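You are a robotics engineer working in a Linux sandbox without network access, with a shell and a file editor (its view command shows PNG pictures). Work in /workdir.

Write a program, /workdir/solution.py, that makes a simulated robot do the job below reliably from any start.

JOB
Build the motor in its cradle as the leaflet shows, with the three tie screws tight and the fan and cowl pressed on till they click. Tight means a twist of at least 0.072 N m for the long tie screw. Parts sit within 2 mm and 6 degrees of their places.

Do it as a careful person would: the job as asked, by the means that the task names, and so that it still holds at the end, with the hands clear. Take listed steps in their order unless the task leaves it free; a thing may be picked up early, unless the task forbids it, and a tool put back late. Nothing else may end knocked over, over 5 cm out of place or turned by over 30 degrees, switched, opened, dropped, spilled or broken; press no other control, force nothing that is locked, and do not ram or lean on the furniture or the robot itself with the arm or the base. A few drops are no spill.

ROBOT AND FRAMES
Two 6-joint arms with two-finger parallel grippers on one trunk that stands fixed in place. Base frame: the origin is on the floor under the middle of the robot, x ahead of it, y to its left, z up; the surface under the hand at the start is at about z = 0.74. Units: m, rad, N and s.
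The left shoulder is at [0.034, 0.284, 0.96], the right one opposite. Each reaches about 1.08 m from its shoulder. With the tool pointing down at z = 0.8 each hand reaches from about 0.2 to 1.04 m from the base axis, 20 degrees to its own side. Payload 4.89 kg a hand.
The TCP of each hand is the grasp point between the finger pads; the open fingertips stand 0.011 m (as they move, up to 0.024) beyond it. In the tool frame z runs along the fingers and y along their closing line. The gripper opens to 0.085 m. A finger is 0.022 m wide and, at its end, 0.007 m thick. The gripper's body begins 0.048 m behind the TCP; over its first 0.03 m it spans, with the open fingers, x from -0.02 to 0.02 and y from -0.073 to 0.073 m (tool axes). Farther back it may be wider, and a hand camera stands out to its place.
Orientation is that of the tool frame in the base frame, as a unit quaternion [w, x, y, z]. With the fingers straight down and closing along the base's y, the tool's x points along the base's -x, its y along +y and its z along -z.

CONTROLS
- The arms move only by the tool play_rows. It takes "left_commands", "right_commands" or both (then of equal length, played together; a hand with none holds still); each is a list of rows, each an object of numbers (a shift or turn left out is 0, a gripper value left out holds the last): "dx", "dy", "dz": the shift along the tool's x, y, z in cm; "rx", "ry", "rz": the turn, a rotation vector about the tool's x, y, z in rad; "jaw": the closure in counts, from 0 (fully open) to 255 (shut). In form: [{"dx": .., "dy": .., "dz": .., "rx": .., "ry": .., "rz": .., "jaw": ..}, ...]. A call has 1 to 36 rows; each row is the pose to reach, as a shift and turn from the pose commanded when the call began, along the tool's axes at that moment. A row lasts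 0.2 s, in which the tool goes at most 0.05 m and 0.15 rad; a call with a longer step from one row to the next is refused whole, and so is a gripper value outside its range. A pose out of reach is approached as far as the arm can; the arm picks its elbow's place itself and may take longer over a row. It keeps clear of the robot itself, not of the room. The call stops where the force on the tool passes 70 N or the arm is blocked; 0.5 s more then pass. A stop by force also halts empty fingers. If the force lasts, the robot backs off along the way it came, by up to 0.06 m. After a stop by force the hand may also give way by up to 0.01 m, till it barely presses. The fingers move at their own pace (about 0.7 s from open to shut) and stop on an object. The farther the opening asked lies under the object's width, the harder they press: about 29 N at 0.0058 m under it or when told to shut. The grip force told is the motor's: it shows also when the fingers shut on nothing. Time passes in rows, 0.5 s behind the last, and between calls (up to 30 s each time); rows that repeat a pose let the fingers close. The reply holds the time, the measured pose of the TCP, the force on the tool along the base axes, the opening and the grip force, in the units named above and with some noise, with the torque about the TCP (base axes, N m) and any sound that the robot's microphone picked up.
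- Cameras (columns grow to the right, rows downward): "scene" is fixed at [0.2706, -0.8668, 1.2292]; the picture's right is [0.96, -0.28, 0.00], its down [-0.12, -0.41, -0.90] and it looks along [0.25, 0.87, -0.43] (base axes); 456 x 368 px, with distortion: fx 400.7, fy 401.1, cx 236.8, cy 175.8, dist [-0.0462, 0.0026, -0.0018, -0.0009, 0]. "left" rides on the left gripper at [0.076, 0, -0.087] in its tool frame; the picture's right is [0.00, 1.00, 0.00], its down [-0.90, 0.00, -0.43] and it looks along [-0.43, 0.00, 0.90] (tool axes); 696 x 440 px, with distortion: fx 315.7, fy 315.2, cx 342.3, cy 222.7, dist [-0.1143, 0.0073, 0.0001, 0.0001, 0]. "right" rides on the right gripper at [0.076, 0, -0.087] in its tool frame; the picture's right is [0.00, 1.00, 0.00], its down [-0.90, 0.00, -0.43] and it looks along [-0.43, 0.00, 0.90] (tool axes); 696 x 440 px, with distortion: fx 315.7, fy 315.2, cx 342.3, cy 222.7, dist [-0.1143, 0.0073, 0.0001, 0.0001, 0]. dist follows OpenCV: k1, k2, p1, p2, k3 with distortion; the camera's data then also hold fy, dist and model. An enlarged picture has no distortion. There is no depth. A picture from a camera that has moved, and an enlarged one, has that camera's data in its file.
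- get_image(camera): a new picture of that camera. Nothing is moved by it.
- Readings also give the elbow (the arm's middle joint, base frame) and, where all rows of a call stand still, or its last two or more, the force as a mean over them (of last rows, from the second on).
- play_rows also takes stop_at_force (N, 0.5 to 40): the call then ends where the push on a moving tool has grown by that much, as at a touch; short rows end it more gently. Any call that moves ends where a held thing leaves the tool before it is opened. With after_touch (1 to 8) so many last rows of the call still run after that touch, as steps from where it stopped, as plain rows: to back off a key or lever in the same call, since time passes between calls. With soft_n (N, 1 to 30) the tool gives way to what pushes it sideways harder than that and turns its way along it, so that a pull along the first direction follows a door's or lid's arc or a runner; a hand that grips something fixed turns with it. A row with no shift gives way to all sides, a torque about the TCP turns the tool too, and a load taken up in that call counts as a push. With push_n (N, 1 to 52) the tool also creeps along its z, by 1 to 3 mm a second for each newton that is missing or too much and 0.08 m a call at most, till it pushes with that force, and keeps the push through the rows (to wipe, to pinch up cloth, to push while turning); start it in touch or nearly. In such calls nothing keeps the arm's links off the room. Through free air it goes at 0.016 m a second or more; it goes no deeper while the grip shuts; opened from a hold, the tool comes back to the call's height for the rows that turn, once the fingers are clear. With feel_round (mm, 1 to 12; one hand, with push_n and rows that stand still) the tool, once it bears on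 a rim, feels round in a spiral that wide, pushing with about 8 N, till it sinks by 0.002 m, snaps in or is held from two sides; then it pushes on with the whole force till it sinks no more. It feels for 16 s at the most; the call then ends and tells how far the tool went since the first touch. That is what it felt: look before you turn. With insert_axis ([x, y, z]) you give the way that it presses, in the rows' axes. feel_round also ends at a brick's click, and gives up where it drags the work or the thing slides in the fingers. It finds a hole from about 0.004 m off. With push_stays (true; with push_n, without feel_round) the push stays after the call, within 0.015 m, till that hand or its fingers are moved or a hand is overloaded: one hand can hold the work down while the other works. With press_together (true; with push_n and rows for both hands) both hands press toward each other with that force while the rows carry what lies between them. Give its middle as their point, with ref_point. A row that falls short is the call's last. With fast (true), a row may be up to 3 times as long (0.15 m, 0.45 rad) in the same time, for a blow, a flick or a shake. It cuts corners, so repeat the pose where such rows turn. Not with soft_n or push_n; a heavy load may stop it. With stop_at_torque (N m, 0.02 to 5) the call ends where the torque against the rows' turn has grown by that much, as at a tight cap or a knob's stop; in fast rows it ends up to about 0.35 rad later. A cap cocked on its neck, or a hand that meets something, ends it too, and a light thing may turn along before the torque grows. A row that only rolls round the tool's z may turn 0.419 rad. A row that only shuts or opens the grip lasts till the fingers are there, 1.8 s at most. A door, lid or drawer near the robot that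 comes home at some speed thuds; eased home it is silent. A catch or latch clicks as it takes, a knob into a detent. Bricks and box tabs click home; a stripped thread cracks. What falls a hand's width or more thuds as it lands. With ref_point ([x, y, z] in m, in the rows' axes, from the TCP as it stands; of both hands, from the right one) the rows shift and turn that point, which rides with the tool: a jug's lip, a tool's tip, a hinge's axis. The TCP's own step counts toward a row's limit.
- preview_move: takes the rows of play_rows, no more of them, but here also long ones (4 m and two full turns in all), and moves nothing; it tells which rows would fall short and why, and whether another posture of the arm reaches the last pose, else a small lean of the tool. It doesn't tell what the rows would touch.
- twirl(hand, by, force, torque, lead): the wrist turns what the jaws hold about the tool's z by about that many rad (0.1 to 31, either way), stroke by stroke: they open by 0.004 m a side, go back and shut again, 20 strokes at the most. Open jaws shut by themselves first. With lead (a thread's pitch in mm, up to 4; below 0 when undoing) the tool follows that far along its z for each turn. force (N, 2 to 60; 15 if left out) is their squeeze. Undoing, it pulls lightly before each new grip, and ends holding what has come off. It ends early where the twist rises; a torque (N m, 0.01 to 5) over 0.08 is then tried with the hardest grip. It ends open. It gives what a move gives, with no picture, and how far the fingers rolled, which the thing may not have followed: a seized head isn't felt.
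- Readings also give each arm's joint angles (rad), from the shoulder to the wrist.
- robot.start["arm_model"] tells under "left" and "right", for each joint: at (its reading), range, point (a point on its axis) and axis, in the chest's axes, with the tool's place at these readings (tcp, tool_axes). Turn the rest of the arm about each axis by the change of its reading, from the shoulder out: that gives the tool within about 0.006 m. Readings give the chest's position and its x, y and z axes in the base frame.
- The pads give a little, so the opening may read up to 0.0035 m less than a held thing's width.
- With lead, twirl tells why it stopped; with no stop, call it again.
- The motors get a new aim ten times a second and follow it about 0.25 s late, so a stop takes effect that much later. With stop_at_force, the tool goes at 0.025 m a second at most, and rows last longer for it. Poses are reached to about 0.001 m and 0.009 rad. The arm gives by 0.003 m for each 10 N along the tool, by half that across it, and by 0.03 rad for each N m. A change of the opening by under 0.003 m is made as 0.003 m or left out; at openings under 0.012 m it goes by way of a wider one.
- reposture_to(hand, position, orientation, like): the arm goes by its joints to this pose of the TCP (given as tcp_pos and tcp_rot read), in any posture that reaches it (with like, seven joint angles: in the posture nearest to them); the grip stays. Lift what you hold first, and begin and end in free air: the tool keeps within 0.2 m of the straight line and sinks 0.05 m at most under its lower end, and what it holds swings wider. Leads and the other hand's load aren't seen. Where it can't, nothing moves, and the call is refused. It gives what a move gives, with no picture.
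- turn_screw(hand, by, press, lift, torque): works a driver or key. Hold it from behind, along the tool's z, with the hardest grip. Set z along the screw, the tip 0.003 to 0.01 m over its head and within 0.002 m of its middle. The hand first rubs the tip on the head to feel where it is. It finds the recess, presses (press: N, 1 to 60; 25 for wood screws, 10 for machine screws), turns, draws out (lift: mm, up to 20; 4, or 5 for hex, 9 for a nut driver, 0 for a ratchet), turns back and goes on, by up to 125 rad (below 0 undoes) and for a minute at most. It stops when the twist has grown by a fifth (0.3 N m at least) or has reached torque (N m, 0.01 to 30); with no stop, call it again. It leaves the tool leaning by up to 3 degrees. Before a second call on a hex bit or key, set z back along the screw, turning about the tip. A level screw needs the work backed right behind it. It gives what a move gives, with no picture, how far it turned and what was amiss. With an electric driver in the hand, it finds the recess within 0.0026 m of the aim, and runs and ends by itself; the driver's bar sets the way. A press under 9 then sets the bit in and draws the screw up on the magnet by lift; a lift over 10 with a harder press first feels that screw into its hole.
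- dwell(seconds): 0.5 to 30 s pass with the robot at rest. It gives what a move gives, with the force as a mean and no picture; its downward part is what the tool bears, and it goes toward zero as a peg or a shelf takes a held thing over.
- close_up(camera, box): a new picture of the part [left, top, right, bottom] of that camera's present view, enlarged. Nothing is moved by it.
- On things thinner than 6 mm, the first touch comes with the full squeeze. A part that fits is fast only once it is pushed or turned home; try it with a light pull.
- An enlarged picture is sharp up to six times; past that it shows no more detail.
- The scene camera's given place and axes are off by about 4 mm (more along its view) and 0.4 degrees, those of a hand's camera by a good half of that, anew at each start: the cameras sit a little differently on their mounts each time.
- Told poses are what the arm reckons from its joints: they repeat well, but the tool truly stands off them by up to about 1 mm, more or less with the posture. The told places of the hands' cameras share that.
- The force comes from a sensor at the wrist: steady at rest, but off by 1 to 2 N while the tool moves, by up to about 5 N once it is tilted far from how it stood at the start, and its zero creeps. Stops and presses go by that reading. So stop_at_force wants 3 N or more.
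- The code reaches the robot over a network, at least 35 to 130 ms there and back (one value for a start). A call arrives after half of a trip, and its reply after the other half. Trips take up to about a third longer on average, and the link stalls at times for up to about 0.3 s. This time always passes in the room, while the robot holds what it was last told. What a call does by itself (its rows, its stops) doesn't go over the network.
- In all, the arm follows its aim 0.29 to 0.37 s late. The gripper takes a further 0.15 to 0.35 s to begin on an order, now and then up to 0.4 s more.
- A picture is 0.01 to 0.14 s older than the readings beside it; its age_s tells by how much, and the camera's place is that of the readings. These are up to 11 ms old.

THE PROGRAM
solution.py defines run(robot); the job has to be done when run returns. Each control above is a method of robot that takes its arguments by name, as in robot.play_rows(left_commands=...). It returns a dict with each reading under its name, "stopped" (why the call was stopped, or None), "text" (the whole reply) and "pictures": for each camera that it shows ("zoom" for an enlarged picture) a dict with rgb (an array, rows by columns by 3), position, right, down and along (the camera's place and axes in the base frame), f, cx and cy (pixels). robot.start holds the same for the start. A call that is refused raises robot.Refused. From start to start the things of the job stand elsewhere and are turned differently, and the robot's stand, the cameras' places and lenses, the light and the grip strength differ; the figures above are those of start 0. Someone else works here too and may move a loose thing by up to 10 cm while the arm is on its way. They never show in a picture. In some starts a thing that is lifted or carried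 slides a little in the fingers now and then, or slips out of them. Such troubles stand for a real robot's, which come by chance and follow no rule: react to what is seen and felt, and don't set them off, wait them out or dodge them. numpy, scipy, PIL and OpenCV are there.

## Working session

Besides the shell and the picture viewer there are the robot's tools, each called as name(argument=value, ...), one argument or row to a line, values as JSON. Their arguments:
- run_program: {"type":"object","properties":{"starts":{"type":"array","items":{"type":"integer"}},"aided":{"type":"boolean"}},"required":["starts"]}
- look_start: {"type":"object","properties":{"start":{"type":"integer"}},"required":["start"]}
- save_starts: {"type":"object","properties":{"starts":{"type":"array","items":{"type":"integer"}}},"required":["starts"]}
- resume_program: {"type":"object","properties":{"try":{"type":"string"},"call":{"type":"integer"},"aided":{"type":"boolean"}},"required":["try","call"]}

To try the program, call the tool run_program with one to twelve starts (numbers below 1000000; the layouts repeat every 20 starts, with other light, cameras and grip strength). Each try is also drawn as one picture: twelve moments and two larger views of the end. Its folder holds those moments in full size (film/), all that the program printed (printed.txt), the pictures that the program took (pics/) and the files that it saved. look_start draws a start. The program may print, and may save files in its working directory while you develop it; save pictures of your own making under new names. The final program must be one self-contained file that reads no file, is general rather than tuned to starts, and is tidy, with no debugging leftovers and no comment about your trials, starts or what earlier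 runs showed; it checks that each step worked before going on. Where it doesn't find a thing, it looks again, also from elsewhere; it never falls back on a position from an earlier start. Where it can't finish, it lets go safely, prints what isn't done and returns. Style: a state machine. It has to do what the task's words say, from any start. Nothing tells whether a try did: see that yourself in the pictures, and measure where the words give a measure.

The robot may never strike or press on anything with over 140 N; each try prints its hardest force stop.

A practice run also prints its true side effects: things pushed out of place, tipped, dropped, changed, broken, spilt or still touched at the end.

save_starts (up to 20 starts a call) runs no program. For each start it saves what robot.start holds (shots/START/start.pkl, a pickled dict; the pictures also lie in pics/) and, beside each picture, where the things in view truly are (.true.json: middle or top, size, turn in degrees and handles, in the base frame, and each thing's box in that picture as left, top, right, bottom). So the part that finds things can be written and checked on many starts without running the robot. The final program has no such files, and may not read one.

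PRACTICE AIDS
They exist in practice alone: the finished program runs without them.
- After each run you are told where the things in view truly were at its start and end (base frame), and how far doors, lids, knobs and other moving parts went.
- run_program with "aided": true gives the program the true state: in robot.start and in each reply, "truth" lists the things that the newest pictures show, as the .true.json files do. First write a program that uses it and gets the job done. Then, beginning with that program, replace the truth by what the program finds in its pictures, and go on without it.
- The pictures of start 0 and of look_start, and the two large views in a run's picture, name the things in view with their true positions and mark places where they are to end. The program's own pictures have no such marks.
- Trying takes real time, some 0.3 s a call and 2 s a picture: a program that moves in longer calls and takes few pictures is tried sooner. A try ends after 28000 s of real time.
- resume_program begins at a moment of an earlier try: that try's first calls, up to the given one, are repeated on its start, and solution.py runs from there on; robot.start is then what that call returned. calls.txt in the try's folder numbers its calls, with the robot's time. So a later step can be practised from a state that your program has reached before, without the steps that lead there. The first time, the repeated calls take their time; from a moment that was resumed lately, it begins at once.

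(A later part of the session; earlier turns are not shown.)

```bash
cd /workdir; ls; ls runs | tail -20; wc -l src/*.py; cat dev/cfg.py; cat dev/build.sh
```

```text
dev
log.txt
pics
runs
shots
solution.py
src
start0
v
038_start38
038_start39
038_start40
039_start1
039_start11
039_start12
039_start3
039_start6
039_start7
039_start8
039_start9
040_start3
041_start1
041_start11
041_start12
041_start3
041_start6
041_start7
041_start8
041_start9
  104 src/a_head.py
  133 src/b_shape.py
   70 src/b_table.py
  424 src/c_vision.py
  155 src/d_arm.py
  128 src/e_bench.py
  825 src/f_task.py
 1839 total
PLAN = {9: {5: ('c', .7), 11: ('c', .6), 12: ('c', .65)},
        3: {11: ('c', .75), 12: ('c', .75)},
        1: {5: ('c', .6), 8: ('c', .7), 12: ('c', .5)},
        6: {5: ('c', .8), 6: ('c', .6), 11: ('c', .6)},
        7: {5: ('c', .5), 9: ('c', .4)},
        12: {5: ('c', .75), 8: ('c', .8), 10: ('c', .7)},
        8: {3: ('c', .5), 12: ('c', .65)},
        11: {3: ('c', .3), 5: ('c', .65), 11: ('c', .85)}}
LIMIT = {None: 3000}
NO_TIGHTEN = []
KEEP_DRIVER = [3, 8]
#!/bin/bash
# usage: build.sh [extra files]  -> solution.py
cd /workdir; cat src/[a-z]_*.py "$@" > solution.py
```

```bash
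cd /workdir; cat src/f_task.py | sed -n 1,420p
```

```text
# ---------------------------------------------------------------------- steps

class Grasp:
    """Where the fingers take a part.  Lengths are given in mm, angles in degrees.

    width, height, spot: the width that is gripped, and the height and place on the part that the fingertips aim at.
    yaws: the first hand yaw against an upright part that suits the fingers, and how it repeats.
    turns: the hand's yaws against the axis of a part that lies.
    spare, pinch: how much wider than the part the fingers open, and how much narrower they are told to shut.
    tip: a part that lay isn't handed over but put down again, tipped up by that much.
    """

    def __init__(self, width, height, yaws=(0, 0), turns=(0,), spare=14, pinch=9, tip=None, spot=(0, 0)):
        self.width, self.point = width * MM, np.array([*spot, height]) * MM
        self.yaws, self.turns, self.tip = np.multiply(yaws, DEG), np.multiply(turns, DEG), tip and tip * DEG
        self.opening, self.shut = (width + spare) * MM, max(width - pinch, 0) * MM


def drawing(width, height, turns=(0, 180), spare=14):
    """A grasp that only draws a lying part out of a tight place."""
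    return Grasp(width, height, turns=turns, spare=spare, tip=0)


class Step:
    """How one part is taken and set.  Lengths are given in mm, forces in N.

    top: the grasp from above.  sides: the grasps for when it has fallen over, the best first.
    base, spot: the thing that it is aimed at, and the place on that.
    seat, lead: the height of its foot over the table when set, and how much higher it first meets its base.
    short, drop: how far over its seat it may be let go, and the height over its seat that it is lowered to.
    push: the force that it is lowered with, if not by the grip's strength.
    press: the opening and the force with which the fingertips push it home; clicks: it clicks as it gets there.
    """

    def __init__(self, shape, top, sides, base, seat, lead, short=2, drop=-8, spot=(0, 0), push=None, press=None,
                 clicks=False):
        self.shape, self.top, self.sides, self.base = shape, top, sides, base
        self.seat, self.lead, self.short, self.drop = np.array([seat, lead, short, drop]) * MM
        self.spot, self.push, self.press, self.clicks = np.array([*spot, 0]) * MM, push, press, clicks


BEARING_GRASPS = Grasp(26, 2.5), [Grasp(26, 4, turns=(0, 180), tip=45), drawing(8, 4, (-90, 90))]
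SHIELD_GRASPS = Grasp(34.4, 31), [Grasp(76, 19, (90 - 120 * k, 180), spare=9, spot=spot)
                                  for k, spot in enumerate(Shape.spots((6, 0, 3)))]
SEAL_GRASPS = Grasp(20, 2, pinch=3), [Grasp(20, 4.5, turns=(0, 180), pinch=4, tip=45), drawing(9, 4.5, (-90, 90))]
SCREW_GRASPS = Grasp(8.8, 47), [Grasp(5, 28), *(drawing(6, height, spare=10) for height in (12, 52, 28)),
                                drawing(67, 33.5, (-90, 90), 9), drawing(6, 3, spare=10), drawing(6, 64, spare=10)]
STEPS = [
    Step(FLANGE, Grasp(32.8, 14.8, (0, 60), spare=10), [], CRADLE, 31, 11),
    Step(BEARING, *BEARING_GRASPS, FLANGE, 47, 6, short=5.5, press=(13, 25)),
    Step(STATOR, Grasp(58, 38), [Grasp(58, 20)], FLANGE, 41, 14),
    Step(ROTOR, Grasp(9, 99), [Grasp(31, 56), drawing(31, 56), drawing(9, 18), drawing(9, 108)], STATOR, 15.3, 92),
    Step(BEARING, *BEARING_GRASPS, ROTOR, 103.8, 42, short=12, press=(13, 25)),
    Step(SHIELD, *SHIELD_GRASPS, ROTOR, 87, 39),
    *(Step(SCREW, *SCREW_GRASPS, SHIELD, 54.5, 59, short=36, drop=27, spot=spot, push=4, press=(0, 4))
      for spot in Shape.spots(BOSSES)),
    Step(DRIVER, Grasp(30, 149, (0, 90), pinch=30),
         [Grasp(26, 120), drawing(31, 182), drawing(6, 75), drawing(6, 35)], HOLDER, 2, 72, short=20),
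    Step(SEAL, *SEAL_GRASPS, ROTOR, 124, 22, short=15, drop=8, push=12, press=(13, 12)),
    Step(FAN, Grasp(46, 2, (22.5, 45)), [Grasp(46, 4, (22.5, 45))], ROTOR, 133.7, 12, short=6, press=(13, 30),
         clicks=True),
    Step(COWL, Grasp(58, 14), [Grasp(58, 12)], SHIELD, 113, 34, short=6, press=(0, 30), clicks=True),
]
SCREW_STEPS = [step for step in STEPS if step.shape is SCREW]

# Places of the left hand; those of the right are mirrored.
LOOKOUTS = [(0.36, 0.24, 1.12), (0.45, 0.2, 1.14), (0.4, 0.38, 1.1), (0.4, 0.08, 1.1)]
PARK = (0.38, 0.58, 1.12)
HANDOVER, HANDOVER_YAW, HANDOVER_PITCH = (0.35, 0.15, 0.99), 68 * DEG, 120 * DEG

CALIBRATION = [(0.26, 0, 0, 0), (0.2, 0, 12, 0), (0.21, 90, 30, 0), (0.21, -90, 10, 0), (0.23, 130, 35, 0),
               (0.24, 45, 55, 30), (0.22, 0, 35, 0)]    # distance, yaw, slant and pitch of the views of the cradle
LEANS = np.array([0, -12, 12, -20, 20, -30, 30]) * DEG  # for a part that an upright hand can't get at
STEEPEST = 2.0                                          # the slope at which a carried part rises and sinks
SURE, LIKELY = 0.36, 0.17                               # scores of the fit of a lost part
FALLEN_OVER = 50 * DEG                                  # a part tilted by more is taken across and handed over
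HOVER = 18 * MM                                         # how high over its base a part is aimed before it is lowered
FREE_RUN = 30                                           # rad that a screw turns with its head still off the shield
SETTLING = 1.5                                          # rad that the driver may turn on a screw that is tight
TWIST = 0.12                                            # N m, well over what counts as tight
SETBACKS = 14                                           # how many one step may have


class Trouble(Exception):
    """Something that the job can't go on with."""


class Builder:
    """The state machine: each state is a method that returns the next state."""

    def __init__(self, robot):
        self.robot = robot
        self.arms = {side: Arm(robot, side) for side in ("left", "right")}
        self.arm = self.arms["left"]                     # the arm in work; the other is parked, or is the giver
        self.bench = Bench()
        self.todo = list(STEPS)
        self.screws_due = SCREW_STEPS * 3                # all are run down, then drawn tight, then tried
        self.thing = None                                # the part in work
        self.picker = self.grasp = self.approach = None  # the arm that takes it, and how: the hand's yaw and lean
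        self.hold = None                                 # its pose in the tool frame while it is held
        self.giver = self.given = None                   # the arm that holds it out to the other, and its grasp
        self.before = None                               # the arm, its pose and its view of the motor without the part
        self.bad_yaws, self.bad_grasps = [], []          # those with which a grip of this part has failed
        self.blanks = []                                 # places where a grip has shut on nothing
        self.setbacks = self.misses = 0                  # of this step; since the part was last gripped
        self.aside = np.zeros(3)                         # how far from the aim the part is tried after its misses

    def run(self):
        state = self.survey
        try:
            while state:
                state = state()
        except (Trouble, self.robot.Refused) as trouble:
            self.give_up(trouble)

    @property
    def step(self):
        return self.todo[0]

    def again(self, state, why):
        """Counts a setback and goes on with the state that mends it."""
        why = f"the {self.step.shape.name} {why}"
        self.setbacks += 1
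        if self.setbacks > SETBACKS:
            raise Trouble(why)
        print(why + "; trying again")
        return state

    def lost(self):
        return self.again(self.search, "has slipped out of the fingers")

    # ------------------------------------------------------------ moving about

    def other(self, arm):
        return self.arms["right" if arm.side == "left" else "left"]

    def use(self, arm):
        """Hands the work to an arm and parks the other."""
        if arm is not self.arm:
            self.travel(self.arm.mirrored(PARK))
            self.arm = arm

    def travel(self, goal, opening=None):
        """Goes to the goal over the things on the way, and tells whether it got there.

        The empty hand goes in an arch.  A part is carried low, so that it takes no harm if it falls.
        """
        arm, posts = self.arm, self.bench.posts(self.thing if self.hold else None)
        openings = [arm.opening] if opening is None else np.linspace(arm.opening, opening, 3)
        body, margin = np.vstack([underside(one) for one in openings]), (22 if self.hold else 13) * MM
        if self.hold:
            hull = self.thing.shape.hull(self.hold)
            body = np.vstack([body, hull, hull + UP * (self.leeway() - HOVER)])
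        poses, lifts = [arm.aim] + arm.line(arm.aim, goal, 0.015), []
        for points in (pose.at(body) for pose in poses):
            beside, above = gaps(points, posts)
            lifts.append(margin - 3 * MM - above[beside < margin].min(initial=points[:, 2].min() - arm.table))
        lifts, places = np.array(lifts), np.array([pose.p for pose in poses])
        if self.hold:
            lifts[[0, -1]] = np.maximum(lifts[[0, -1]], 0)
            apart = np.linalg.norm(places[:, None, :2] - places[:, :2], axis=-1)
            lifts = np.max(places[:, 2] + lifts - STEEPEST * apart, axis=1) - places[:, 2]
        else:
            lifts = arch(np.maximum(lifts, 0))
        bends = np.nonzero(np.r_[1, np.abs(np.diff(lifts, 2)) > 0.3 * MM, 1])[0]
        return arm.move(*(poses[k].raised(lifts[k]) for k in bends), goal,
                        jaw=None if opening is None else jaw_count(opening))

    def view_of(self, point, radius, yaws, slant):
        """Goes to where least is hidden round a point, of the places at these yaws, and takes an enlarged picture."""
        arm, posts = self.arm, self.bench.posts()
        ring = point + SCREW.rim(np.arange(8) * np.pi / 4) * radius
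        poses = [arm.viewpoint(point, distance, yaw, slant) for distance in (0.28, 0.35, 0.45) for yaw in yaws]
        poses = [pose for pose in poses if pose.p[2] > arm.table + self.thing.shape.height + 60 * MM
                 and clearance(pose.at(underside(0.085)), posts) > 25 * MM] or poses[-1:]
        poses.sort(key=lambda pose: hidden((ring + point) / 2, pose.at(arm.seat.p), self.bench.solids()).sum() // 2)
        self.travel(next((pose for pose in poses if arm.reaches(pose)), poses[0]), 0.085)
        return self.look(ring, 5 * MM)

    def side_view(self, point, radius, yaw=0.0):
        return self.view_of(point, radius, yaw + np.array([-70, 70, -105, 105]) * DEG * self.arm.sign, 30 * DEG)

    def look(self, points, margin):
        view = self.arm.look(points, margin)
        if self.hold:
            view.blockers.append((self.thing.shape, self.held()))
        if self.giver:
            view.blockers.append((fingers(self.giver.opening), self.giver.pose))
        return view

    def measure(self, thing, shift, reach, angles=(0.2, 0.2, 4), sure=1.0):
        """Fits a thing anew near where it was; a sure fit replaces its pose."""
        shape = thing.shape
        view = self.look(shape.hull(thing.pose), reach + 3 * MM)
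        spread = slack(shift, angles)
        variants = shape.turns(thing.pose) if reach > 10 * MM else None
        fit = match(view, shape, thing.pose, spread, self.bench.solids(thing), reach, variants)
        if fit.score > shape.sure * sure:
            thing.pose = fit.pose
        return fit.score > shape.sure * sure

    def verify(self, spread, least, reach, yaw=0.0):
        """The pose of the part in work as views of its top from two sides have it; None if it doesn't show there."""
        pose, shape, solids = self.thing.pose, self.thing.shape, self.bench.solids(self.thing)
        top, radius = pose.at(UP * shape.height), shape.radius + 0.25 * min(shape.height, 0.1) + 10 * MM
        second, first = self.side_view(top, radius, yaw), self.view_of(top, radius, [yaw], 0.3)
        fit = match(first, shape, pose, spread, solids, 7 * MM, shape.turns(pose))
        fit = confirmed(first, second, shape, fit.pose, solids)
        return fit.pose if fit.score > least and norm(fit.pose.at(UP * shape.height) - top) < reach else None

    # ------------------------------------------------------- getting to know it

    def scan(self, shapes):
        """Looks for waiting things from where the hand is: widely first, then closely at what is left unexplained."""
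        arm, bench = self.arm, self.bench
        wide = arm.picture([110, 0, 574, 293])
        bench.learn(arm, wide, [shape for shape in shapes if shape not in (SCREW, DRIVER)])
        if set(shapes) & set(bench.missing()):
            bench.learn(arm, arm.overview(), [shape for shape in bench.missing() if shape is not SCREW])
        for patch in patches(bench.riddles(wide, arm.table)):
            if set(shapes) & set(bench.missing()):
                bench.learn(arm, arm.look(wide.on_level(corners(patch), arm.table), 10 * MM), bench.missing())

    def lookouts(self):
        """Goes from one place with a view of the table to the next."""
        for place in LOOKOUTS:
            for arm in (self.arm, self.other(self.arm)):
                self.use(arm)
                self.travel(arm.mirrored(place), 0.085)
                yield

    def survey(self):
        for _ in self.lookouts():
            self.scan(self.bench.missing())
            if not self.bench.missing():
                return self.calibrate
        raise Trouble("not found: " + ", ".join(shape.name for shape in self.bench.missing()))

    def calibrate(self):
        """Finds how each camera sits on its hand from views of the cradle."""
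        cradle = self.bench.having(CRADLE)[0]
        for arm in (self.arms["right"], self.arms["left"]):
            self.use(arm)
            views = []
            for distance, yaw, slant, pitch in CALIBRATION:
                angles = np.array([-yaw * arm.sign, slant, pitch]) * DEG
                pose = arm.viewpoint(cradle.pose.at(UP * 0.034), distance, *angles)
                if clearance(pose.at(underside(arm.opening)), self.bench.posts()) > 12 * MM and self.travel(pose):
                    views.append(arm.look(CRADLE.hull(cradle.pose), 8 * MM))
            cradle.pose.p[2] = TABLE
            arm.mount, cradle.pose, agreeing = calibrated(views, CRADLE, cradle.pose)
            if agreeing < 3:
                raise Trouble("the cradle doesn't show well enough to calibrate the cameras")
            arm.table = cradle.pose.p[2]
        self.bench.forget(cradle)
        self.bench.correct()
        self.bench.built.append(cradle)
        self.bench.stands.append(Thing(PLATE, cradle.pose))
        return self.choose

    # ---------------------------------------------------- finding a lost part

    def search(self):
        """Looks for a part that is gone: in its stand, then from one place after the other till it is sure of it."""
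        thing, shape, bench = self.thing, self.thing.shape, self.bench
        best = Fit(self.held() if self.hold else thing.pose)
        last, self.hold = best.pose.at(shape.middle), None
        self.arm.move(self.arm.aim.raised(0.06), step=0.02)
        self.dismiss_giver()
        bench.forget(thing)
        if thing.stand():
            bench.loose.insert(0, thing)
            least = shape.sure * 0.97 ** self.setbacks
            if self.doubt(thing.pose) < 2 and self.verify(slack((1, 1, 0.5), (1, 1, 3)), least, 4 * MM):
                return self.choose
            bench.take(thing)
        for view, change in self.outlooks(last):
            if not shape.stand and self.stands_somewhere(shape):
                return self.choose
            for fit in self.examine(view, change):
                middle = fit.pose.at(shape.middle)
                fit.score *= within(FALL_AREA, middle) * 0.7 ** min(self.doubt(fit.pose), 2)
                fit.score /= 1 + (norm((middle - last)[:2]) / 0.5) ** 2
                best = max(best, fit, key=lambda fit: fit.score)
                if best.score > SURE:
                    return self.adopt(best.pose)
            if best.score > LIKELY and not self.doubt(best.pose):
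                return self.adopt(best.pose)
        if best.score < LIKELY:
            self.setbacks += SETBACKS // 3
            return self.again(self.search, "isn't to be found")
        return self.adopt(best.pose)

    def stands_somewhere(self, shape):
        """Whether a lost part shows upright on the table from where the hand is."""
        known = self.bench.having(shape)
        self.scan([shape])
        for thing in self.bench.having(shape):
            if thing not in known and self.doubt(thing.pose) > 1:
                self.bench.forget(thing)
        return shape not in self.bench.missing()

    def doubt(self, pose):
        """How often a grip has found nothing there."""
        return sum(norm(pose.at(self.thing.shape.middle) - blank) < 8 * MM for blank in self.blanks)

    def outlooks(self, last):
        """Goes to the motor, to the last place of the part and all over the table.  Yields views and what is new."""
        arm, pose, before = self.before
        places = [(arm, pose), (self.arm, self.arm.viewpoint([*last[:2], arm.table], 0.38, 0, 10 * DEG))]
        for viewer, place in places[::1 if norm((last - self.place().p)[:2]) < 0.2 else -1]:
            self.use(viewer)
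            self.travel(place, 0.085)
            view = self.arm.overview()
            yield view, changes(before, view, arm.table) if place is pose else self.bench.riddles(view, arm.table)
        for _ in self.lookouts():
            view = self.arm.overview()
            yield view, self.bench.riddles(view, arm.table)

    def examine(self, view, change):
        """Yields fits of the lost part on the patches of a change, each made from two sides."""
        arm, bench, shape, solids = self.arm, self.bench, self.thing.shape, self.bench.solids()
        change, seats = change * within(FALL_AREA, view.on_level(view.pixels(), arm.table)), self.seats()
        leads = [(patch, arm.look(view.on_level(corners(patch), arm.table), 15 * MM)) for patch in patches(change, 3)]
        for patch, close in leads:
            pixel = np.argwhere(patch).mean(0)[::-1]
            spot, ground = bench.landing(view, pixel, arm.table), view.on_level(pixel, arm.table)
            levels = [arm.table] + [spot[2]] * int(spot[2] > arm.table + 8 * MM)
            inner = view.read(np.float32(patch), view.project(close.camera.p + close.rays(close.pixels()))) > 0.5
            if not inner.any():
                continue
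            poses = [] if shape.slender else hunt(close, shape, inner, levels, solids)
            near = [seat for seat in seats if overlap(close, shape, seat, inner, solids) > 0.3]
            if near:
                variants = [pose for seat in near for pose in shape.turns(seat)]
                spread = slack((2, 2, 2), (2, 2, 3), lever=-shape.middle)
                poses.insert(0, match(close, shape, near[0], spread, solids, 5 * MM, variants).pose)
            if poses:
                second = self.side_view(poses[0].at(shape.middle), max(shape.height / 2, shape.radius) + 15 * MM)
                fits = [confirmed(close, second, shape, pose, solids) for pose in poses]
                yield max(fits, key=lambda fit: fit.score)
            if shape.slender:
                middle, radius = (spot + ground) / 2, 0.7 * shape.height + 15 * MM
                views = self.view_of(middle, radius, [0], 15 * DEG), self.side_view(middle, radius)
                marks = [(view, np.float32(np.where(patch, 1, np.minimum(view.marked(solids, 2), 0))))]
                marks += [(one, one.marked(solids, int(1.5 * MM * one.scale(middle)))) for one in views]
                yield lying(marks, shape, levels, lambda points: bench.floor(points, arm.table))

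    def seats(self):
        """The poses in which the part may have stuck on the way to its place; the rotor may lean in the stator."""
        shape, place = self.thing.shape, self.place()
        leans = [yawed(k * np.pi / 4) @ turn([tilt * DEG, 0, 0]) @ UP for k in range(8) for tilt in (10, 20)]
        return [swung(place.raised(height), shape.middle, axis) for axis in [UP] + leans * (shape is ROTOR)
                for height in np.arange(0, self.step.lead + 2 * MM, (4 if shape.slender else 2) * MM)]

    def adopt(self, pose):
        """Takes the lost part to be at a pose."""
        shape = self.thing.shape
        if shape.reversible and pose.tilt > np.pi / 2:
            pose = pose * Pose(2 * shape.middle, DOWN)
        pose = pose.raised(max(self.arm.table + shape.resting(pose.R) - pose.at(shape.middle)[2], 0))
        waits = pose.tilt < 4 * DEG and pose.p[2] < self.arm.table + 3 * MM and not shape.stand
        self.bench.loose.insert(0, Thing(shape, Pose(pose.p, yawed(pose.yaw)) if waits else pose, waits=waits))
        return self.choose

    # ---------------------------------------------------------- taking a part

    def choose(self):
        """Settles which part is next, and with which hand and how it can be taken."""
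        if not self.todo:
            return self.finish
        step = self.step
        thing = self.thing = self.bench.having(step.shape)[0]
        if not thing.waits and self.in_place(step.short if step.press and not self.misses else 2 * MM):
            return self.settle_in
        arms = sorted(self.arms.values(), key=lambda arm: -arm.sign * thing.pose.p[1])
        grasps = [step.top] if thing.pose.tilt < FALLEN_OVER else sorted(step.sides, key=self.bad_grasps.count)
        for self.grasp, self.picker in product(grasps, arms):
            if thing.waits:
                thing.pose.p[2] = self.picker.table + step.shape.sunk
            for self.approach in self.approaches():
                hand = self.grip_pose()[0]
                self.use(self.picker)
                if self.picker.reaches(hand.raised(0.2), hand.moved([-10 * MM, 0, 0])):
                    return self.sight
        self.blanks.append(thing.pose.at(step.shape.middle))
        self.setbacks += SETBACKS // 4 if self.setbacks else SETBACKS      # only a lost part may have been mistaken
        return self.again(self.search, "lies where no hand can take it")

    def approaches(self):
        """For each lean of the hand at which the fingers have room, the yaw with most room and least turn."""
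        pose, grasp, leans = self.thing.pose, self.grasp, LEANS
        yaws = turned = np.arange(-10, 11) * 15 * DEG
        if self.lies():
            if abs(pose.tilt - np.pi / 2) > 8 * DEG:
                leans = LEANS + np.clip(pose.tilt - np.pi / 2, -30 * DEG, 30 * DEG)
            turned = np.repeat([0, -12 * DEG, 12 * DEG], len(grasp.turns))
            yaws = wrap(np.arctan2(-pose.R[1, 2], -pose.R[0, 2]) + np.tile(grasp.turns, 3) + turned)
            turned = np.abs(turned) * 3 + np.abs(yaws) / 3
        for lean in leans:
            rooms = [min(self.grip_pose((yaw, lean))[1], 12 * MM) - (angle / 0.8) ** 2 * MM
                     - 15 * MM * sum(abs(wrap(yaw - bad, np.pi)) < 25 * DEG for bad in self.bad_yaws)
                     for yaw, angle in zip(yaws, turned)]
            if max(rooms) > -np.inf:
                yield yaws[np.argmax(rooms)], lean

    def lies(self):
        return FALLEN_OVER <= self.thing.pose.tilt < np.pi - FALLEN_OVER

    def grip_pose(self, approach=None):
        """The hand's pose on the part, as deep as there is room for; and how much room the fingers have there."""
        grasp, pose, (yaw, lean) = self.grasp, self.thing.pose, approach or self.approach
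        first, period = grasp.yaws
        if period and not self.lies():
            yaw += wrap(pose.yaw + first - yaw, period)
        axes, tip = tool(pose.p, yaw, lean).R, UP * fingertip_reach(grasp.width)
        if grasp is self.step.top:
            axes = swing(UP, pose.R[:, 2]) @ axes
            start, way, play = pose.at(grasp.point), -axes[:, 2], self.thing.shape.height - grasp.point[2] - 3 * MM
```

```bash
cd /workdir; cat src/f_task.py | sed -n 420,830p
```

```text
            start, way, play = pose.at(grasp.point), -axes[:, 2], self.thing.shape.height - grasp.point[2] - 3 * MM
        else:
            tip[0] = np.clip(lean / (15 * DEG), -1, 1) * 8.5 * MM       # the lowest corner of the pads
            start, way, play = pose.at(grasp.point) - UP * 10 * MM, UP, 8.6 * MM
        posts, open_hand, shut_hand = self.bench.posts(self.thing), underside(grasp.opening), underside(grasp.width)
        posts = posts[gaps(start[None], posts)[0][0] < 0.25]
        for back in np.r_[np.arange(0, min(play, 10 * MM), 0.5 * MM), np.arange(10 * MM, play, 3 * MM)]:
            hand = Pose(start + way * back, axes) * Pose(-tip)
            if hand.at(shut_hand)[:, 2].min() > self.picker.table + 0.7 * MM:
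                room = clearance(hand.at(open_hand), posts)
                if room > 0.7 * MM:
                    return hand, room - back
        return hand, -np.inf

    def sight(self):
        """Measures what the part is to go on, with the hand that will bring it and at the yaw that it will have."""
        step, hand = self.step, self.grip_pose()[0]
        self.use(self.picker if self.grasp is step.top else self.other(self.picker))
        arm, base = self.arm, self.bench.topmost(SHIELD if step.shape is DRIVER else step.base)
        keyed = step.shape.period and self.grasp is step.top and step.shape is not DRIVER
        yaw = heading(self.hand_for(0, hand.inverse() * self.thing.pose)) if keyed else 0
        self.travel(arm.viewpoint(self.bench.topmost(CRADLE).pose.at(UP * 0.034), 0.27, yaw, 12 * DEG), 0.085)
        self.measure(base, (1, 1, 0.3), 4 * MM, (0.5, 0.5, 1))
        if not self.setbacks:
            self.before = arm, arm.aim, arm.overview()
            self.before[2].blockers.append((step.shape, self.thing.pose))
        self.use(self.picker)
        return self.locate

    def locate(self):
        """Comes down over the part.  One that waits is measured from afar and again just before the grip."""
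        thing, grasp = self.thing, self.grasp
        top = thing.shape.hull(thing.pose)[:, 2].max() - thing.pose.at(grasp.point)[2] + 10 * MM
        far = max(top + 20 * MM, self.arm.table + 85 * MM - thing.pose.at(grasp.point)[2])
        for height, shift, reach in ((far, 3, 14 * MM), (top + 4 * MM, 2, 4 * MM)):
            self.travel(self.grip_pose()[0] * Pose(-UP * height), grasp.opening)
            if thing.waits and not self.measure(thing, (shift, shift, 0.3), reach, sure=0.9 ** self.setbacks):
                return self.again(self.search, "isn't where it was")
        return self.grip

    def grip(self):
        """Goes round the part by feel, shuts the fingers and lifts it."""
        arm, grasp, thing, from_top = self.arm, self.grasp, self.thing, self.grasp is self.step.top
        goal = self.grip_pose()[0]
        above = goal * Pose(UP * goal.local(arm.aim.p)[2])
        arm.move(above)
        if not arm.move(goal.raised(0 if from_top else -5 * MM), step=0.005, stop_at_force=6):
            if goal.local(arm.pose.p)[2] < -3 * MM:
                self.bad_yaws.append(heading(goal))
                return self.missed(above, "is in the fingers' way")
            goal = goal * Pose(UP * (goal.local(arm.pose.p)[2] - 0.6 * MM))
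            arm.move(goal)
        arm.settle(goal)
        arm.grip(grasp.shut)
        if not self.gripping():
            arm.grip(grasp.opening)
            self.blanks.append(thing.pose.at(thing.shape.middle))
            return self.missed(above, "didn't come between the fingers")
        hold = arm.pose.inverse() * thing.pose
        endwise = abs(hold.R[1, 2]) > 0.7
        hold = swung(hold, grasp.point, unit(hold.R[:, 2] * ([0, 1, 0] if endwise else [1, 0, 1])))
        hold.p[1] += np.mean(arm.middles or [0]) - hold.at(grasp.point)[1]
        self.dismiss_giver()
        self.hold, self.misses, self.aside, self.bad_grasps, stand = hold, 0, np.zeros(3), [], thing.stand()
        arm.clicks = self.other(arm).clicks = 0
        self.bench.take(thing)
        arm.move(arm.aim.raised(self.leeway() + thing.shape.stand.height + 2 * MM if stand else 12 * MM), step=0.01)
        if not self.gripping():
            return self.lost()
        if not from_top:
            return self.present if grasp.tip is None else self.set_down
        return self.set_down if self.approach[1] else self.aim_driver if thing.shape is DRIVER else self.carry

    def missed(self, above, why):
        """Draws back from a grip that has failed."""
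        self.arm.move(above)
        self.bad_grasps.append(self.grasp)
        return self.again((self.take_back if self.setbacks % 2 else self.offer) if self.giver else self.search, why)

    def gripping(self, arm=None, grasp=None):
        arm, width = arm or self.arm, (grasp or self.grasp).width
        return abs(arm.opening - width) < 4.5 * MM and arm.opening > 0.7 * width and arm.squeeze > 2

    def clicked(self):
        return self.step.clicks and any(arm.clicks for arm in self.arms.values())

    def held(self):
        return self.arm.pose * self.hold

    def leeway(self):
        """The room that is kept under the held part, which may slide down in the fingers."""
        above = self.thing.shape.height - self.grasp.point[2]
        return float(np.clip(above * (self.grasp is self.step.top), HOVER, 32 * MM))

    def check_hold(self):
        """Measures how the part sits in the fingers, where it may have slid down.  Returns whether it shows there."""
        arm, shape, guess = self.arm, self.thing.shape, self.held()
        view = arm.look(np.vstack([shape.hull(guess), shape.hull(guess.raised(10 * MM - self.leeway()))]), 3 * MM)
        pivot = self.grasp.point + UP * min(18 * MM, (shape.height - self.grasp.point[2]) / 2)
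        spread = slack((0.6, 0.6, 0.2 if shape is DRIVER else 1.2), (0.3, 1.5, 3), arm.pose.R, -guess.R @ pivot)
        swings = [swung(guess, pivot, turn(arm.pose.R[:, 1] * angle * DEG) @ guess.R[:, 2])
                  for angle in ((-3, -1.5, 0, 1.5, 3) if shape.slender else (0,))]
        depths = range(-10 if shape is DRIVER else -2, round(self.leeway() / MM) + 1, 2)
        shifts = [(arm.pose.R[:, 0] * along - UP * depth) * MM
                  for depth in depths for along in {0, round(depth / 4), -round(depth / 4)}]
        slides = [Pose(pose.p + shift, pose.R @ yawed(angle * DEG))
                  for pose in swings for shift in shifts for angle in ((-4, 0, 4) if shape.period else (0,))]
        still, slid = (match(view, shape, guess, spread, reach=2.5 * MM, variants=poses, tries=tries)
                       for poses, tries in ((swings, 4), (slides, 8)))
        fit = slid if slid.score > still.score + 0.05 else still
        if fit.score > shape.sure:
            self.hold = arm.pose.inverse() * fit.pose
            arm.middles.append(self.hold.at(pivot)[1])
        return fit.score > shape.sure

    def lower(self, depth, force=None):
        """Goes down till the part meets more than the fingers can push without sliding on it."""
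        self.arm.move(self.arm.aim.raised(-depth), step=0.0015, stop_at_force=force or max(0.38 * self.arm.squeeze, 4))
        self.arm.rest()

    def let_go(self):
        self.thing.pose, self.hold = self.held(), None
        self.arm.grip(self.grasp.opening)

    def resting_place(self):
        """The hand's pose that has the part in its stand, or on a free place of the table that both hands reach."""
        arm, shape, held, from_top = self.arm, self.thing.shape, self.held(), self.grasp is self.step.top
        if from_top and shape.stand:
            return Pose(self.bench.topmost(shape.stand).pose.p + UP * shape.sunk, yawed(held.yaw)) * self.hold.inverse()
        yaw = 0 if from_top or self.grasp.tip else np.arctan2(self.hold.R[1, 2], self.hold.R[0, 2]) / 2
        lean = max(self.approach[1] - (self.grasp.tip or 0), -45 * DEG)
        axes = yawed(held.yaw) if from_top else tool(held.p, yaw, lean).R @ self.hold.R
        hull, posts = shape.hull(Pose(R=axes)), self.bench.posts()
        offset = np.r_[hull.mean(0)[:2], hull[:, 2].min()]
        grid = np.mgrid[0.34:0.52:0.02, -0.4:0.41:0.02, :1].reshape(3, -1).T + UP * arm.table
        for room, place in product((18 * MM, 3 * MM), sorted(grid, key=lambda place: norm(place - held.p))):
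            hand, points = Pose(place - offset, axes) * self.hold.inverse(), hull + place - offset
            later = tool(hand.p) if from_top else tool(place + UP * 20 * MM, -yaw)
            body = np.vstack([points, hand.at(underside(self.grasp.opening)), later.at(underside(0.085))])
            if points[:, 0].min() > 0.29 and clearance(body, posts) > room:
                if arm.reaches(later.raised(0.2), later.moved([-25 * MM, 0, 0]), hand):
                    return hand
        raise Trouble(f"there is no place to put the {shape.name} down")

    def put_down(self):
        """Brings the part down on a resting place.  Returns whether it got there."""
        goal, stand = self.resting_place(), self.grasp is self.step.top and self.thing.shape.stand
        height = self.leeway() + 2 * MM + (stand.height if stand else 0)
        if self.travel(goal.raised(height)):
            self.lower(height + 8 * MM, 5)
        return self.arm.pose.p[2] < goal.p[2] + self.leeway()

    def set_down(self):
        """Puts the part down, to take it anew."""
        arm, thing = self.arm, self.thing
        rests = self.put_down()
        if not self.gripping():
            return self.lost()
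        if not rests:
            return self.again(self.set_down, "doesn't come down on its resting place")
        self.let_go()
        if self.grasp is not self.step.top:
            return self.again(self.search, "had to be laid down")
        thing.pose, thing.waits = Pose(thing.pose.p, yawed(thing.pose.yaw)), True
        self.bench.loose.insert(0, thing)
        arm.move(arm.aim.raised(thing.shape.height + 15 * MM - self.grasp.point[2]))
        return self.choose

    # ------------------------------------------- handing a fallen part over

    def present(self):
        """Turns the fallen part as far upright as the arm can, where the other hand can take it by its top."""
        arm, axis = self.arm, self.hold.R[:, 2]
        pitch = -min(abs(np.arctan2(-axis[0], -axis[2])), HANDOVER_PITCH)
        place = arm.mirrored(HANDOVER).p + UP * 0.27 * max(-np.cos(pitch), 0)
        yaw = HANDOVER_YAW * arm.sign
        arrived = self.travel(tool(place, yaw, self.approach[1])) and arm.move(tool(place, yaw, pitch))
        if not self.gripping():
            return self.lost()
        if not arrived:
            return self.again(self.set_down, "didn't get to the other hand")
        self.thing.pose, self.hold = self.held(), None
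        self.giver, self.given, self.arm = arm, self.grasp, self.other(arm)
        return self.offer

    def offer(self):
        """Measures the part that is held out from two sides, and plans a grip with the fingers across the giver's."""
        giver, thing = self.giver, self.thing
        giver.rest()
        if not self.gripping(giver, self.given):
            return self.lost()
        self.grasp, self.approach = self.step.top, ((HANDOVER_YAW - np.pi / 2) * giver.sign, 0)
        spread = slack((4, 1, 3), (3, 2, 0.3), giver.pose.R, -thing.pose.R @ self.given.point)
        seen = self.verify(spread, LIKELY, 15 * MM, self.approach[0])
        if seen:
            thing.pose = swung(seen, UP * thing.shape.height, thing.pose.R[:, 2])
        self.travel(self.grip_pose()[0] * Pose(-UP * 0.13))
        return self.locate

    def take_back(self):
        """The giver keeps a part that the other hand can't get hold of, to lay it down."""
        self.arm.move(self.arm.aim * Pose(-UP * 0.13))
        self.use(self.giver)
        self.hold, self.grasp, self.giver = self.arm.pose.inverse() * self.thing.pose, self.given, None
        axis = self.hold.R[:, 2]
        self.approach = 0, np.clip(wrap(np.arctan2(axis[2], axis[0]), np.pi / 2), -30 * DEG, 30 * DEG)
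        self.arm.move(tool(self.arm.aim.p, heading(self.arm.aim), self.approach[1]))
        return self.set_down

    def dismiss_giver(self):
        """The hand that held the part out lets go, draws back and parks."""
        if self.giver:
            giver, self.giver = self.giver, None
            park = giver.mirrored(PARK)
            giver.grip(self.given.opening)
            giver.move(giver.aim * Pose(-UP * 0.07), step=0.02)
            giver.move(giver.aim * Pose(-UP * 0.05), tool(park.p, heading(giver.aim)), park)

    # --------------------------------------------------------- setting a part

    def place(self):
        """The pose that the part is to have, but for a yaw that it may differ by."""
        step, base = self.step, self.bench.topmost(self.step.base)
        mouth = min(self.arm.table + step.seat + step.lead - base.pose.p[2], base.shape.height)
        keyed = self.thing if step.shape is DRIVER else self.bench.topmost(FLANGE if step.shape is SHIELD else CRADLE)
        return Pose([*base.pose.at(step.spot + UP * mouth)[:2], self.arm.table + step.seat], yawed(keyed.pose.yaw))

    def in_place(self, short):
        """Whether the part is at its place, or at most that far over it."""
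        shape, pose, place = self.step.shape, self.thing.pose, self.place()
        off = pose.at(shape.middle) - place.at(shape.middle)
        askew = max(pose.tilt, abs(wrap(pose.yaw - place.yaw, shape.period)) if shape.period else 0)
        return norm(off[:2]) < 2.5 * MM + shape.height / 40 and -3 * MM < off[2] < short and askew < 6 * DEG

    def hand_for(self, height, hold=None):
        """The hand's pose that holds the part upright over its place, that high over its seat."""
        shape, place, hold = self.step.shape, self.place(), hold or self.hold
        yaw = -heading(hold.inverse())
        if shape.period:
            yaw = self.thing.pose.yaw if self.thing.waits else yaw
            yaw += wrap(place.yaw - yaw, shape.period)
        return Pose(place.p + UP * height, yawed(yaw)) * hold.inverse()

    def carry(self):
        """Brings the part over its place and measures how it sits in the fingers."""
        step = self.step
        arrived = self.travel(self.hand_for(step.lead + self.leeway() + 6 * MM))
        if not self.gripping():
            return self.lost()
        if not arrived:
            return self.again(self.carry, "didn't get to its place")
        if step.shape is not SCREW:
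            self.check_hold()
        if self.misses or step.shape is DRIVER:
            self.measure(self.bench.topmost(step.base), (1, 1, 0.3), 3 * MM, (0.2, 0.2, 1))
        return self.insert

    def insert(self):
        """Lowers the part by feel, and lets go once it is far enough in."""
        arm, step = self.arm, self.step
        start = self.hand_for(step.lead + HOVER).moved(self.aside)
        arm.move(start, step=0.01)
        arm.settle(start, self.hold.p, (0.35 if step.shape is SCREW else 0.6) * MM)
        opening = arm.opening
        self.lower(step.lead + HOVER - step.drop, step.push)
        if not self.gripping():
            return self.lost()
        high = self.held().p[2] - self.place().p[2]
        if step.shape is SEAL and arm.opening < opening + 0.5 * MM:     # on the shaft, it spreads the fingers
            arm.move(start, step=0.01)
            return self.again(self.set_down, "doesn't go on the shaft")
        if high > step.short and not self.clicked():
            arm.move(start, step=0.01)
            return self.aim_aside(slid=high > step.lead + 4 * MM)
        self.let_go()
        self.misses = 0
        return self.settle_in

    def aim_aside(self, slid):
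        """After a miss the aim goes round in a spiral, or to and fro along the pads if the part has slid on them."""
        self.misses += 1
        if slid:
            self.aside = self.arm.aim.R[:, 0] * 2 * MM * (-1) ** self.misses * ((self.misses + 1) // 2)
        else:
            self.aside = yawed(2.4 * self.misses)[:, 0] * 0.9 * MM * np.sqrt(self.misses)
        anew = self.misses == 4 and not self.step.shape.stand
        return self.again(self.set_down if anew else self.carry, "doesn't go in")

    def settle_in(self):
        """Notes the part as part of the motor, or the driver as back in its holder."""
        thing = self.thing
        self.bench.forget(thing)
        thing.waits = thing.shape is DRIVER
        (self.bench.loose if thing.waits else self.bench.built).append(thing)
        return self.press if self.step.press else self.check

    def press(self):
        """Pushes the part home with the fingertips, and feels how high it sits then."""
        arm, step, thing = self.arm, self.step, self.thing
        opening, force = step.press[0] * MM, step.press[1]
        start = fingertips(thing.pose.at(UP * (thing.shape.height + 6 * MM)), opening, heading(arm.aim))
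        if norm((arm.aim.p - start.p)[:2]) > 5 * MM:
            self.travel(start.raised(15 * MM))
        arm.move(start.raised(max(arm.aim.p[2] - start.p[2], 0)))
        arm.grip(opening)
        for harder in (1, 1.5):
            arm.move(start)
            arm.move(start.raised(self.place().p[2] - thing.pose.p[2] - 10 * MM - harder * force * 0.3 * MM),
                     step=0.001, stop_at_force=harder * force)
            arm.rest()
            high = arm.pose.p[2] - fingertip_reach(arm.opening) - thing.shape.height - self.place().p[2]
            if step.clicks and not self.clicked():
                home = harder > 1 and high < 0.8 * MM
            else:
                home = high < 1.8 * MM
            if home and high > -3 * MM:
                return self.check
        self.misses += 1
        return self.again(self.search, "doesn't sit home")

    def check(self):
        """Draws the hand back and looks whether the part sits at its place."""
        arm, step, thing = self.arm, self.step, self.thing
        thing.pose.p[2] = arm.table + step.seat
        clear = fingertips(thing.pose.at(UP * (max(thing.shape.height, 30 * MM) + 25 * MM)), 0, heading(arm.aim))
        arm.move(arm.aim.raised(max(clear.p[2] - arm.aim.p[2], 0)))
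        self.travel(clear, 0.07)
        shows = step.shape is SCREW or self.measure(thing, (2, 2, 1), 6 * MM, sure=0.75) and self.in_place(4 * MM)
        if not shows:
            return self.again(self.search, "doesn't show at its place")
        if step.shape is not DRIVER or not self.screws_due:
            self.todo.pop(0)
            self.setbacks, self.bad_yaws, self.blanks = 0, [], []
        return self.choose

    # ------------------------------------------------------------ the screws

    def over_screw(self, height):
        """The upright hand's pose with the driver's tip that high over the top of a loose screw."""
        step = self.screws_due[0]
        head = self.bench.topmost(SHIELD).pose.at(step.spot + UP * 26 * MM)
        head[2] = self.arm.table + step.seat + SCREW.height + height
        return tool(head - DOWN @ self.hold.p)

    def aim_driver(self):
        """Holds the driver over the next screw and measures its tip; one that sits askew goes back to be taken anew."""
        arm = self.arm
        if not self.screws_due:
            return self.carry
        arrived = self.travel(self.over_screw(24 * MM))
        if not self.gripping():
            return self.lost()
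        if not arrived:
            return self.again(self.aim_driver, "didn't get to the screw")
        if not self.check_hold():
            return self.again(self.carry, "doesn't show in the fingers")
        slid = self.hold.p[2] - self.grasp.point[2] - fingertip_reach(arm.opening)
        askew = norm(self.hold.p[:2]) > 7 * MM or abs(slid) > 10 * MM
        return self.again(self.carry, "sits askew in the fingers") if askew else self.tighten

    def tighten(self):
        """Feels for the next screw and turns it.  It is tight once it takes the twist without turning."""
        arm, start = self.arm, self.over_screw(14 * MM)
        arm.move(start.raised(arm.aim.p[2] - start.p[2]), start, step=0.015)
        arm.settle(start, self.hold.p)
        if arm.move(arm.aim.raised(-28 * MM), step=0.001, stop_at_force=4) or not self.gripping():
            arm.move(start, step=0.005)
            return self.again(self.carry, "doesn't meet the screw") if self.gripping() else self.lost()
        arm.move(arm.aim.raised(6 * MM))
        turned, wanted = 0, FREE_RUN if len(self.screws_due) > 2 * len(SCREW_STEPS) else 2 * FREE_RUN
        for _ in range(5):
            turned += arm.turn_screw(by=wanted - turned, press=10, lift=4, torque=TWIST)
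            if arm.stopped or wanted - turned < 5:
                break
        tight = "twist has grown" in (arm.stopped or "") and turned < SETTLING
        arm.move(arm.aim.raised(24 * MM), step=0.005)
        screw = self.screws_due.pop(0)
        if tight or len(self.screws_due) >= len(SCREW_STEPS):
            return self.aim_driver
        doubtful = SCREW_STEPS if turned > SETTLING else [screw]      # turning one may slacken the others
        self.screws_due += [other for other in doubtful if other not in self.screws_due]
        return self.again(self.aim_driver, "didn't find the screw tight")

    # -------------------------------------------------------------- the ends

    def finish(self):
        self.travel(self.arm.mirrored(PARK))
        print("The motor is built.")

    def give_up(self, trouble):
        """Tells what isn't done, puts down what is held and parks."""
        print(f"Stopped: {trouble}. Not done: " + ", ".join(step.shape.name for step in self.todo))
        try:
            if self.giver:
                self.take_back()
            if self.hold:
                self.put_down()
                self.let_go()
            self.arm.move(self.arm.aim.raised(0.08), step=0.02)
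            self.travel(self.arm.mirrored(PARK), 0.085)
        except (Trouble, self.robot.Refused) as further:
            print(f"The hand stays where it is: {further}.")


def run(robot):
    Builder(robot).run()
```

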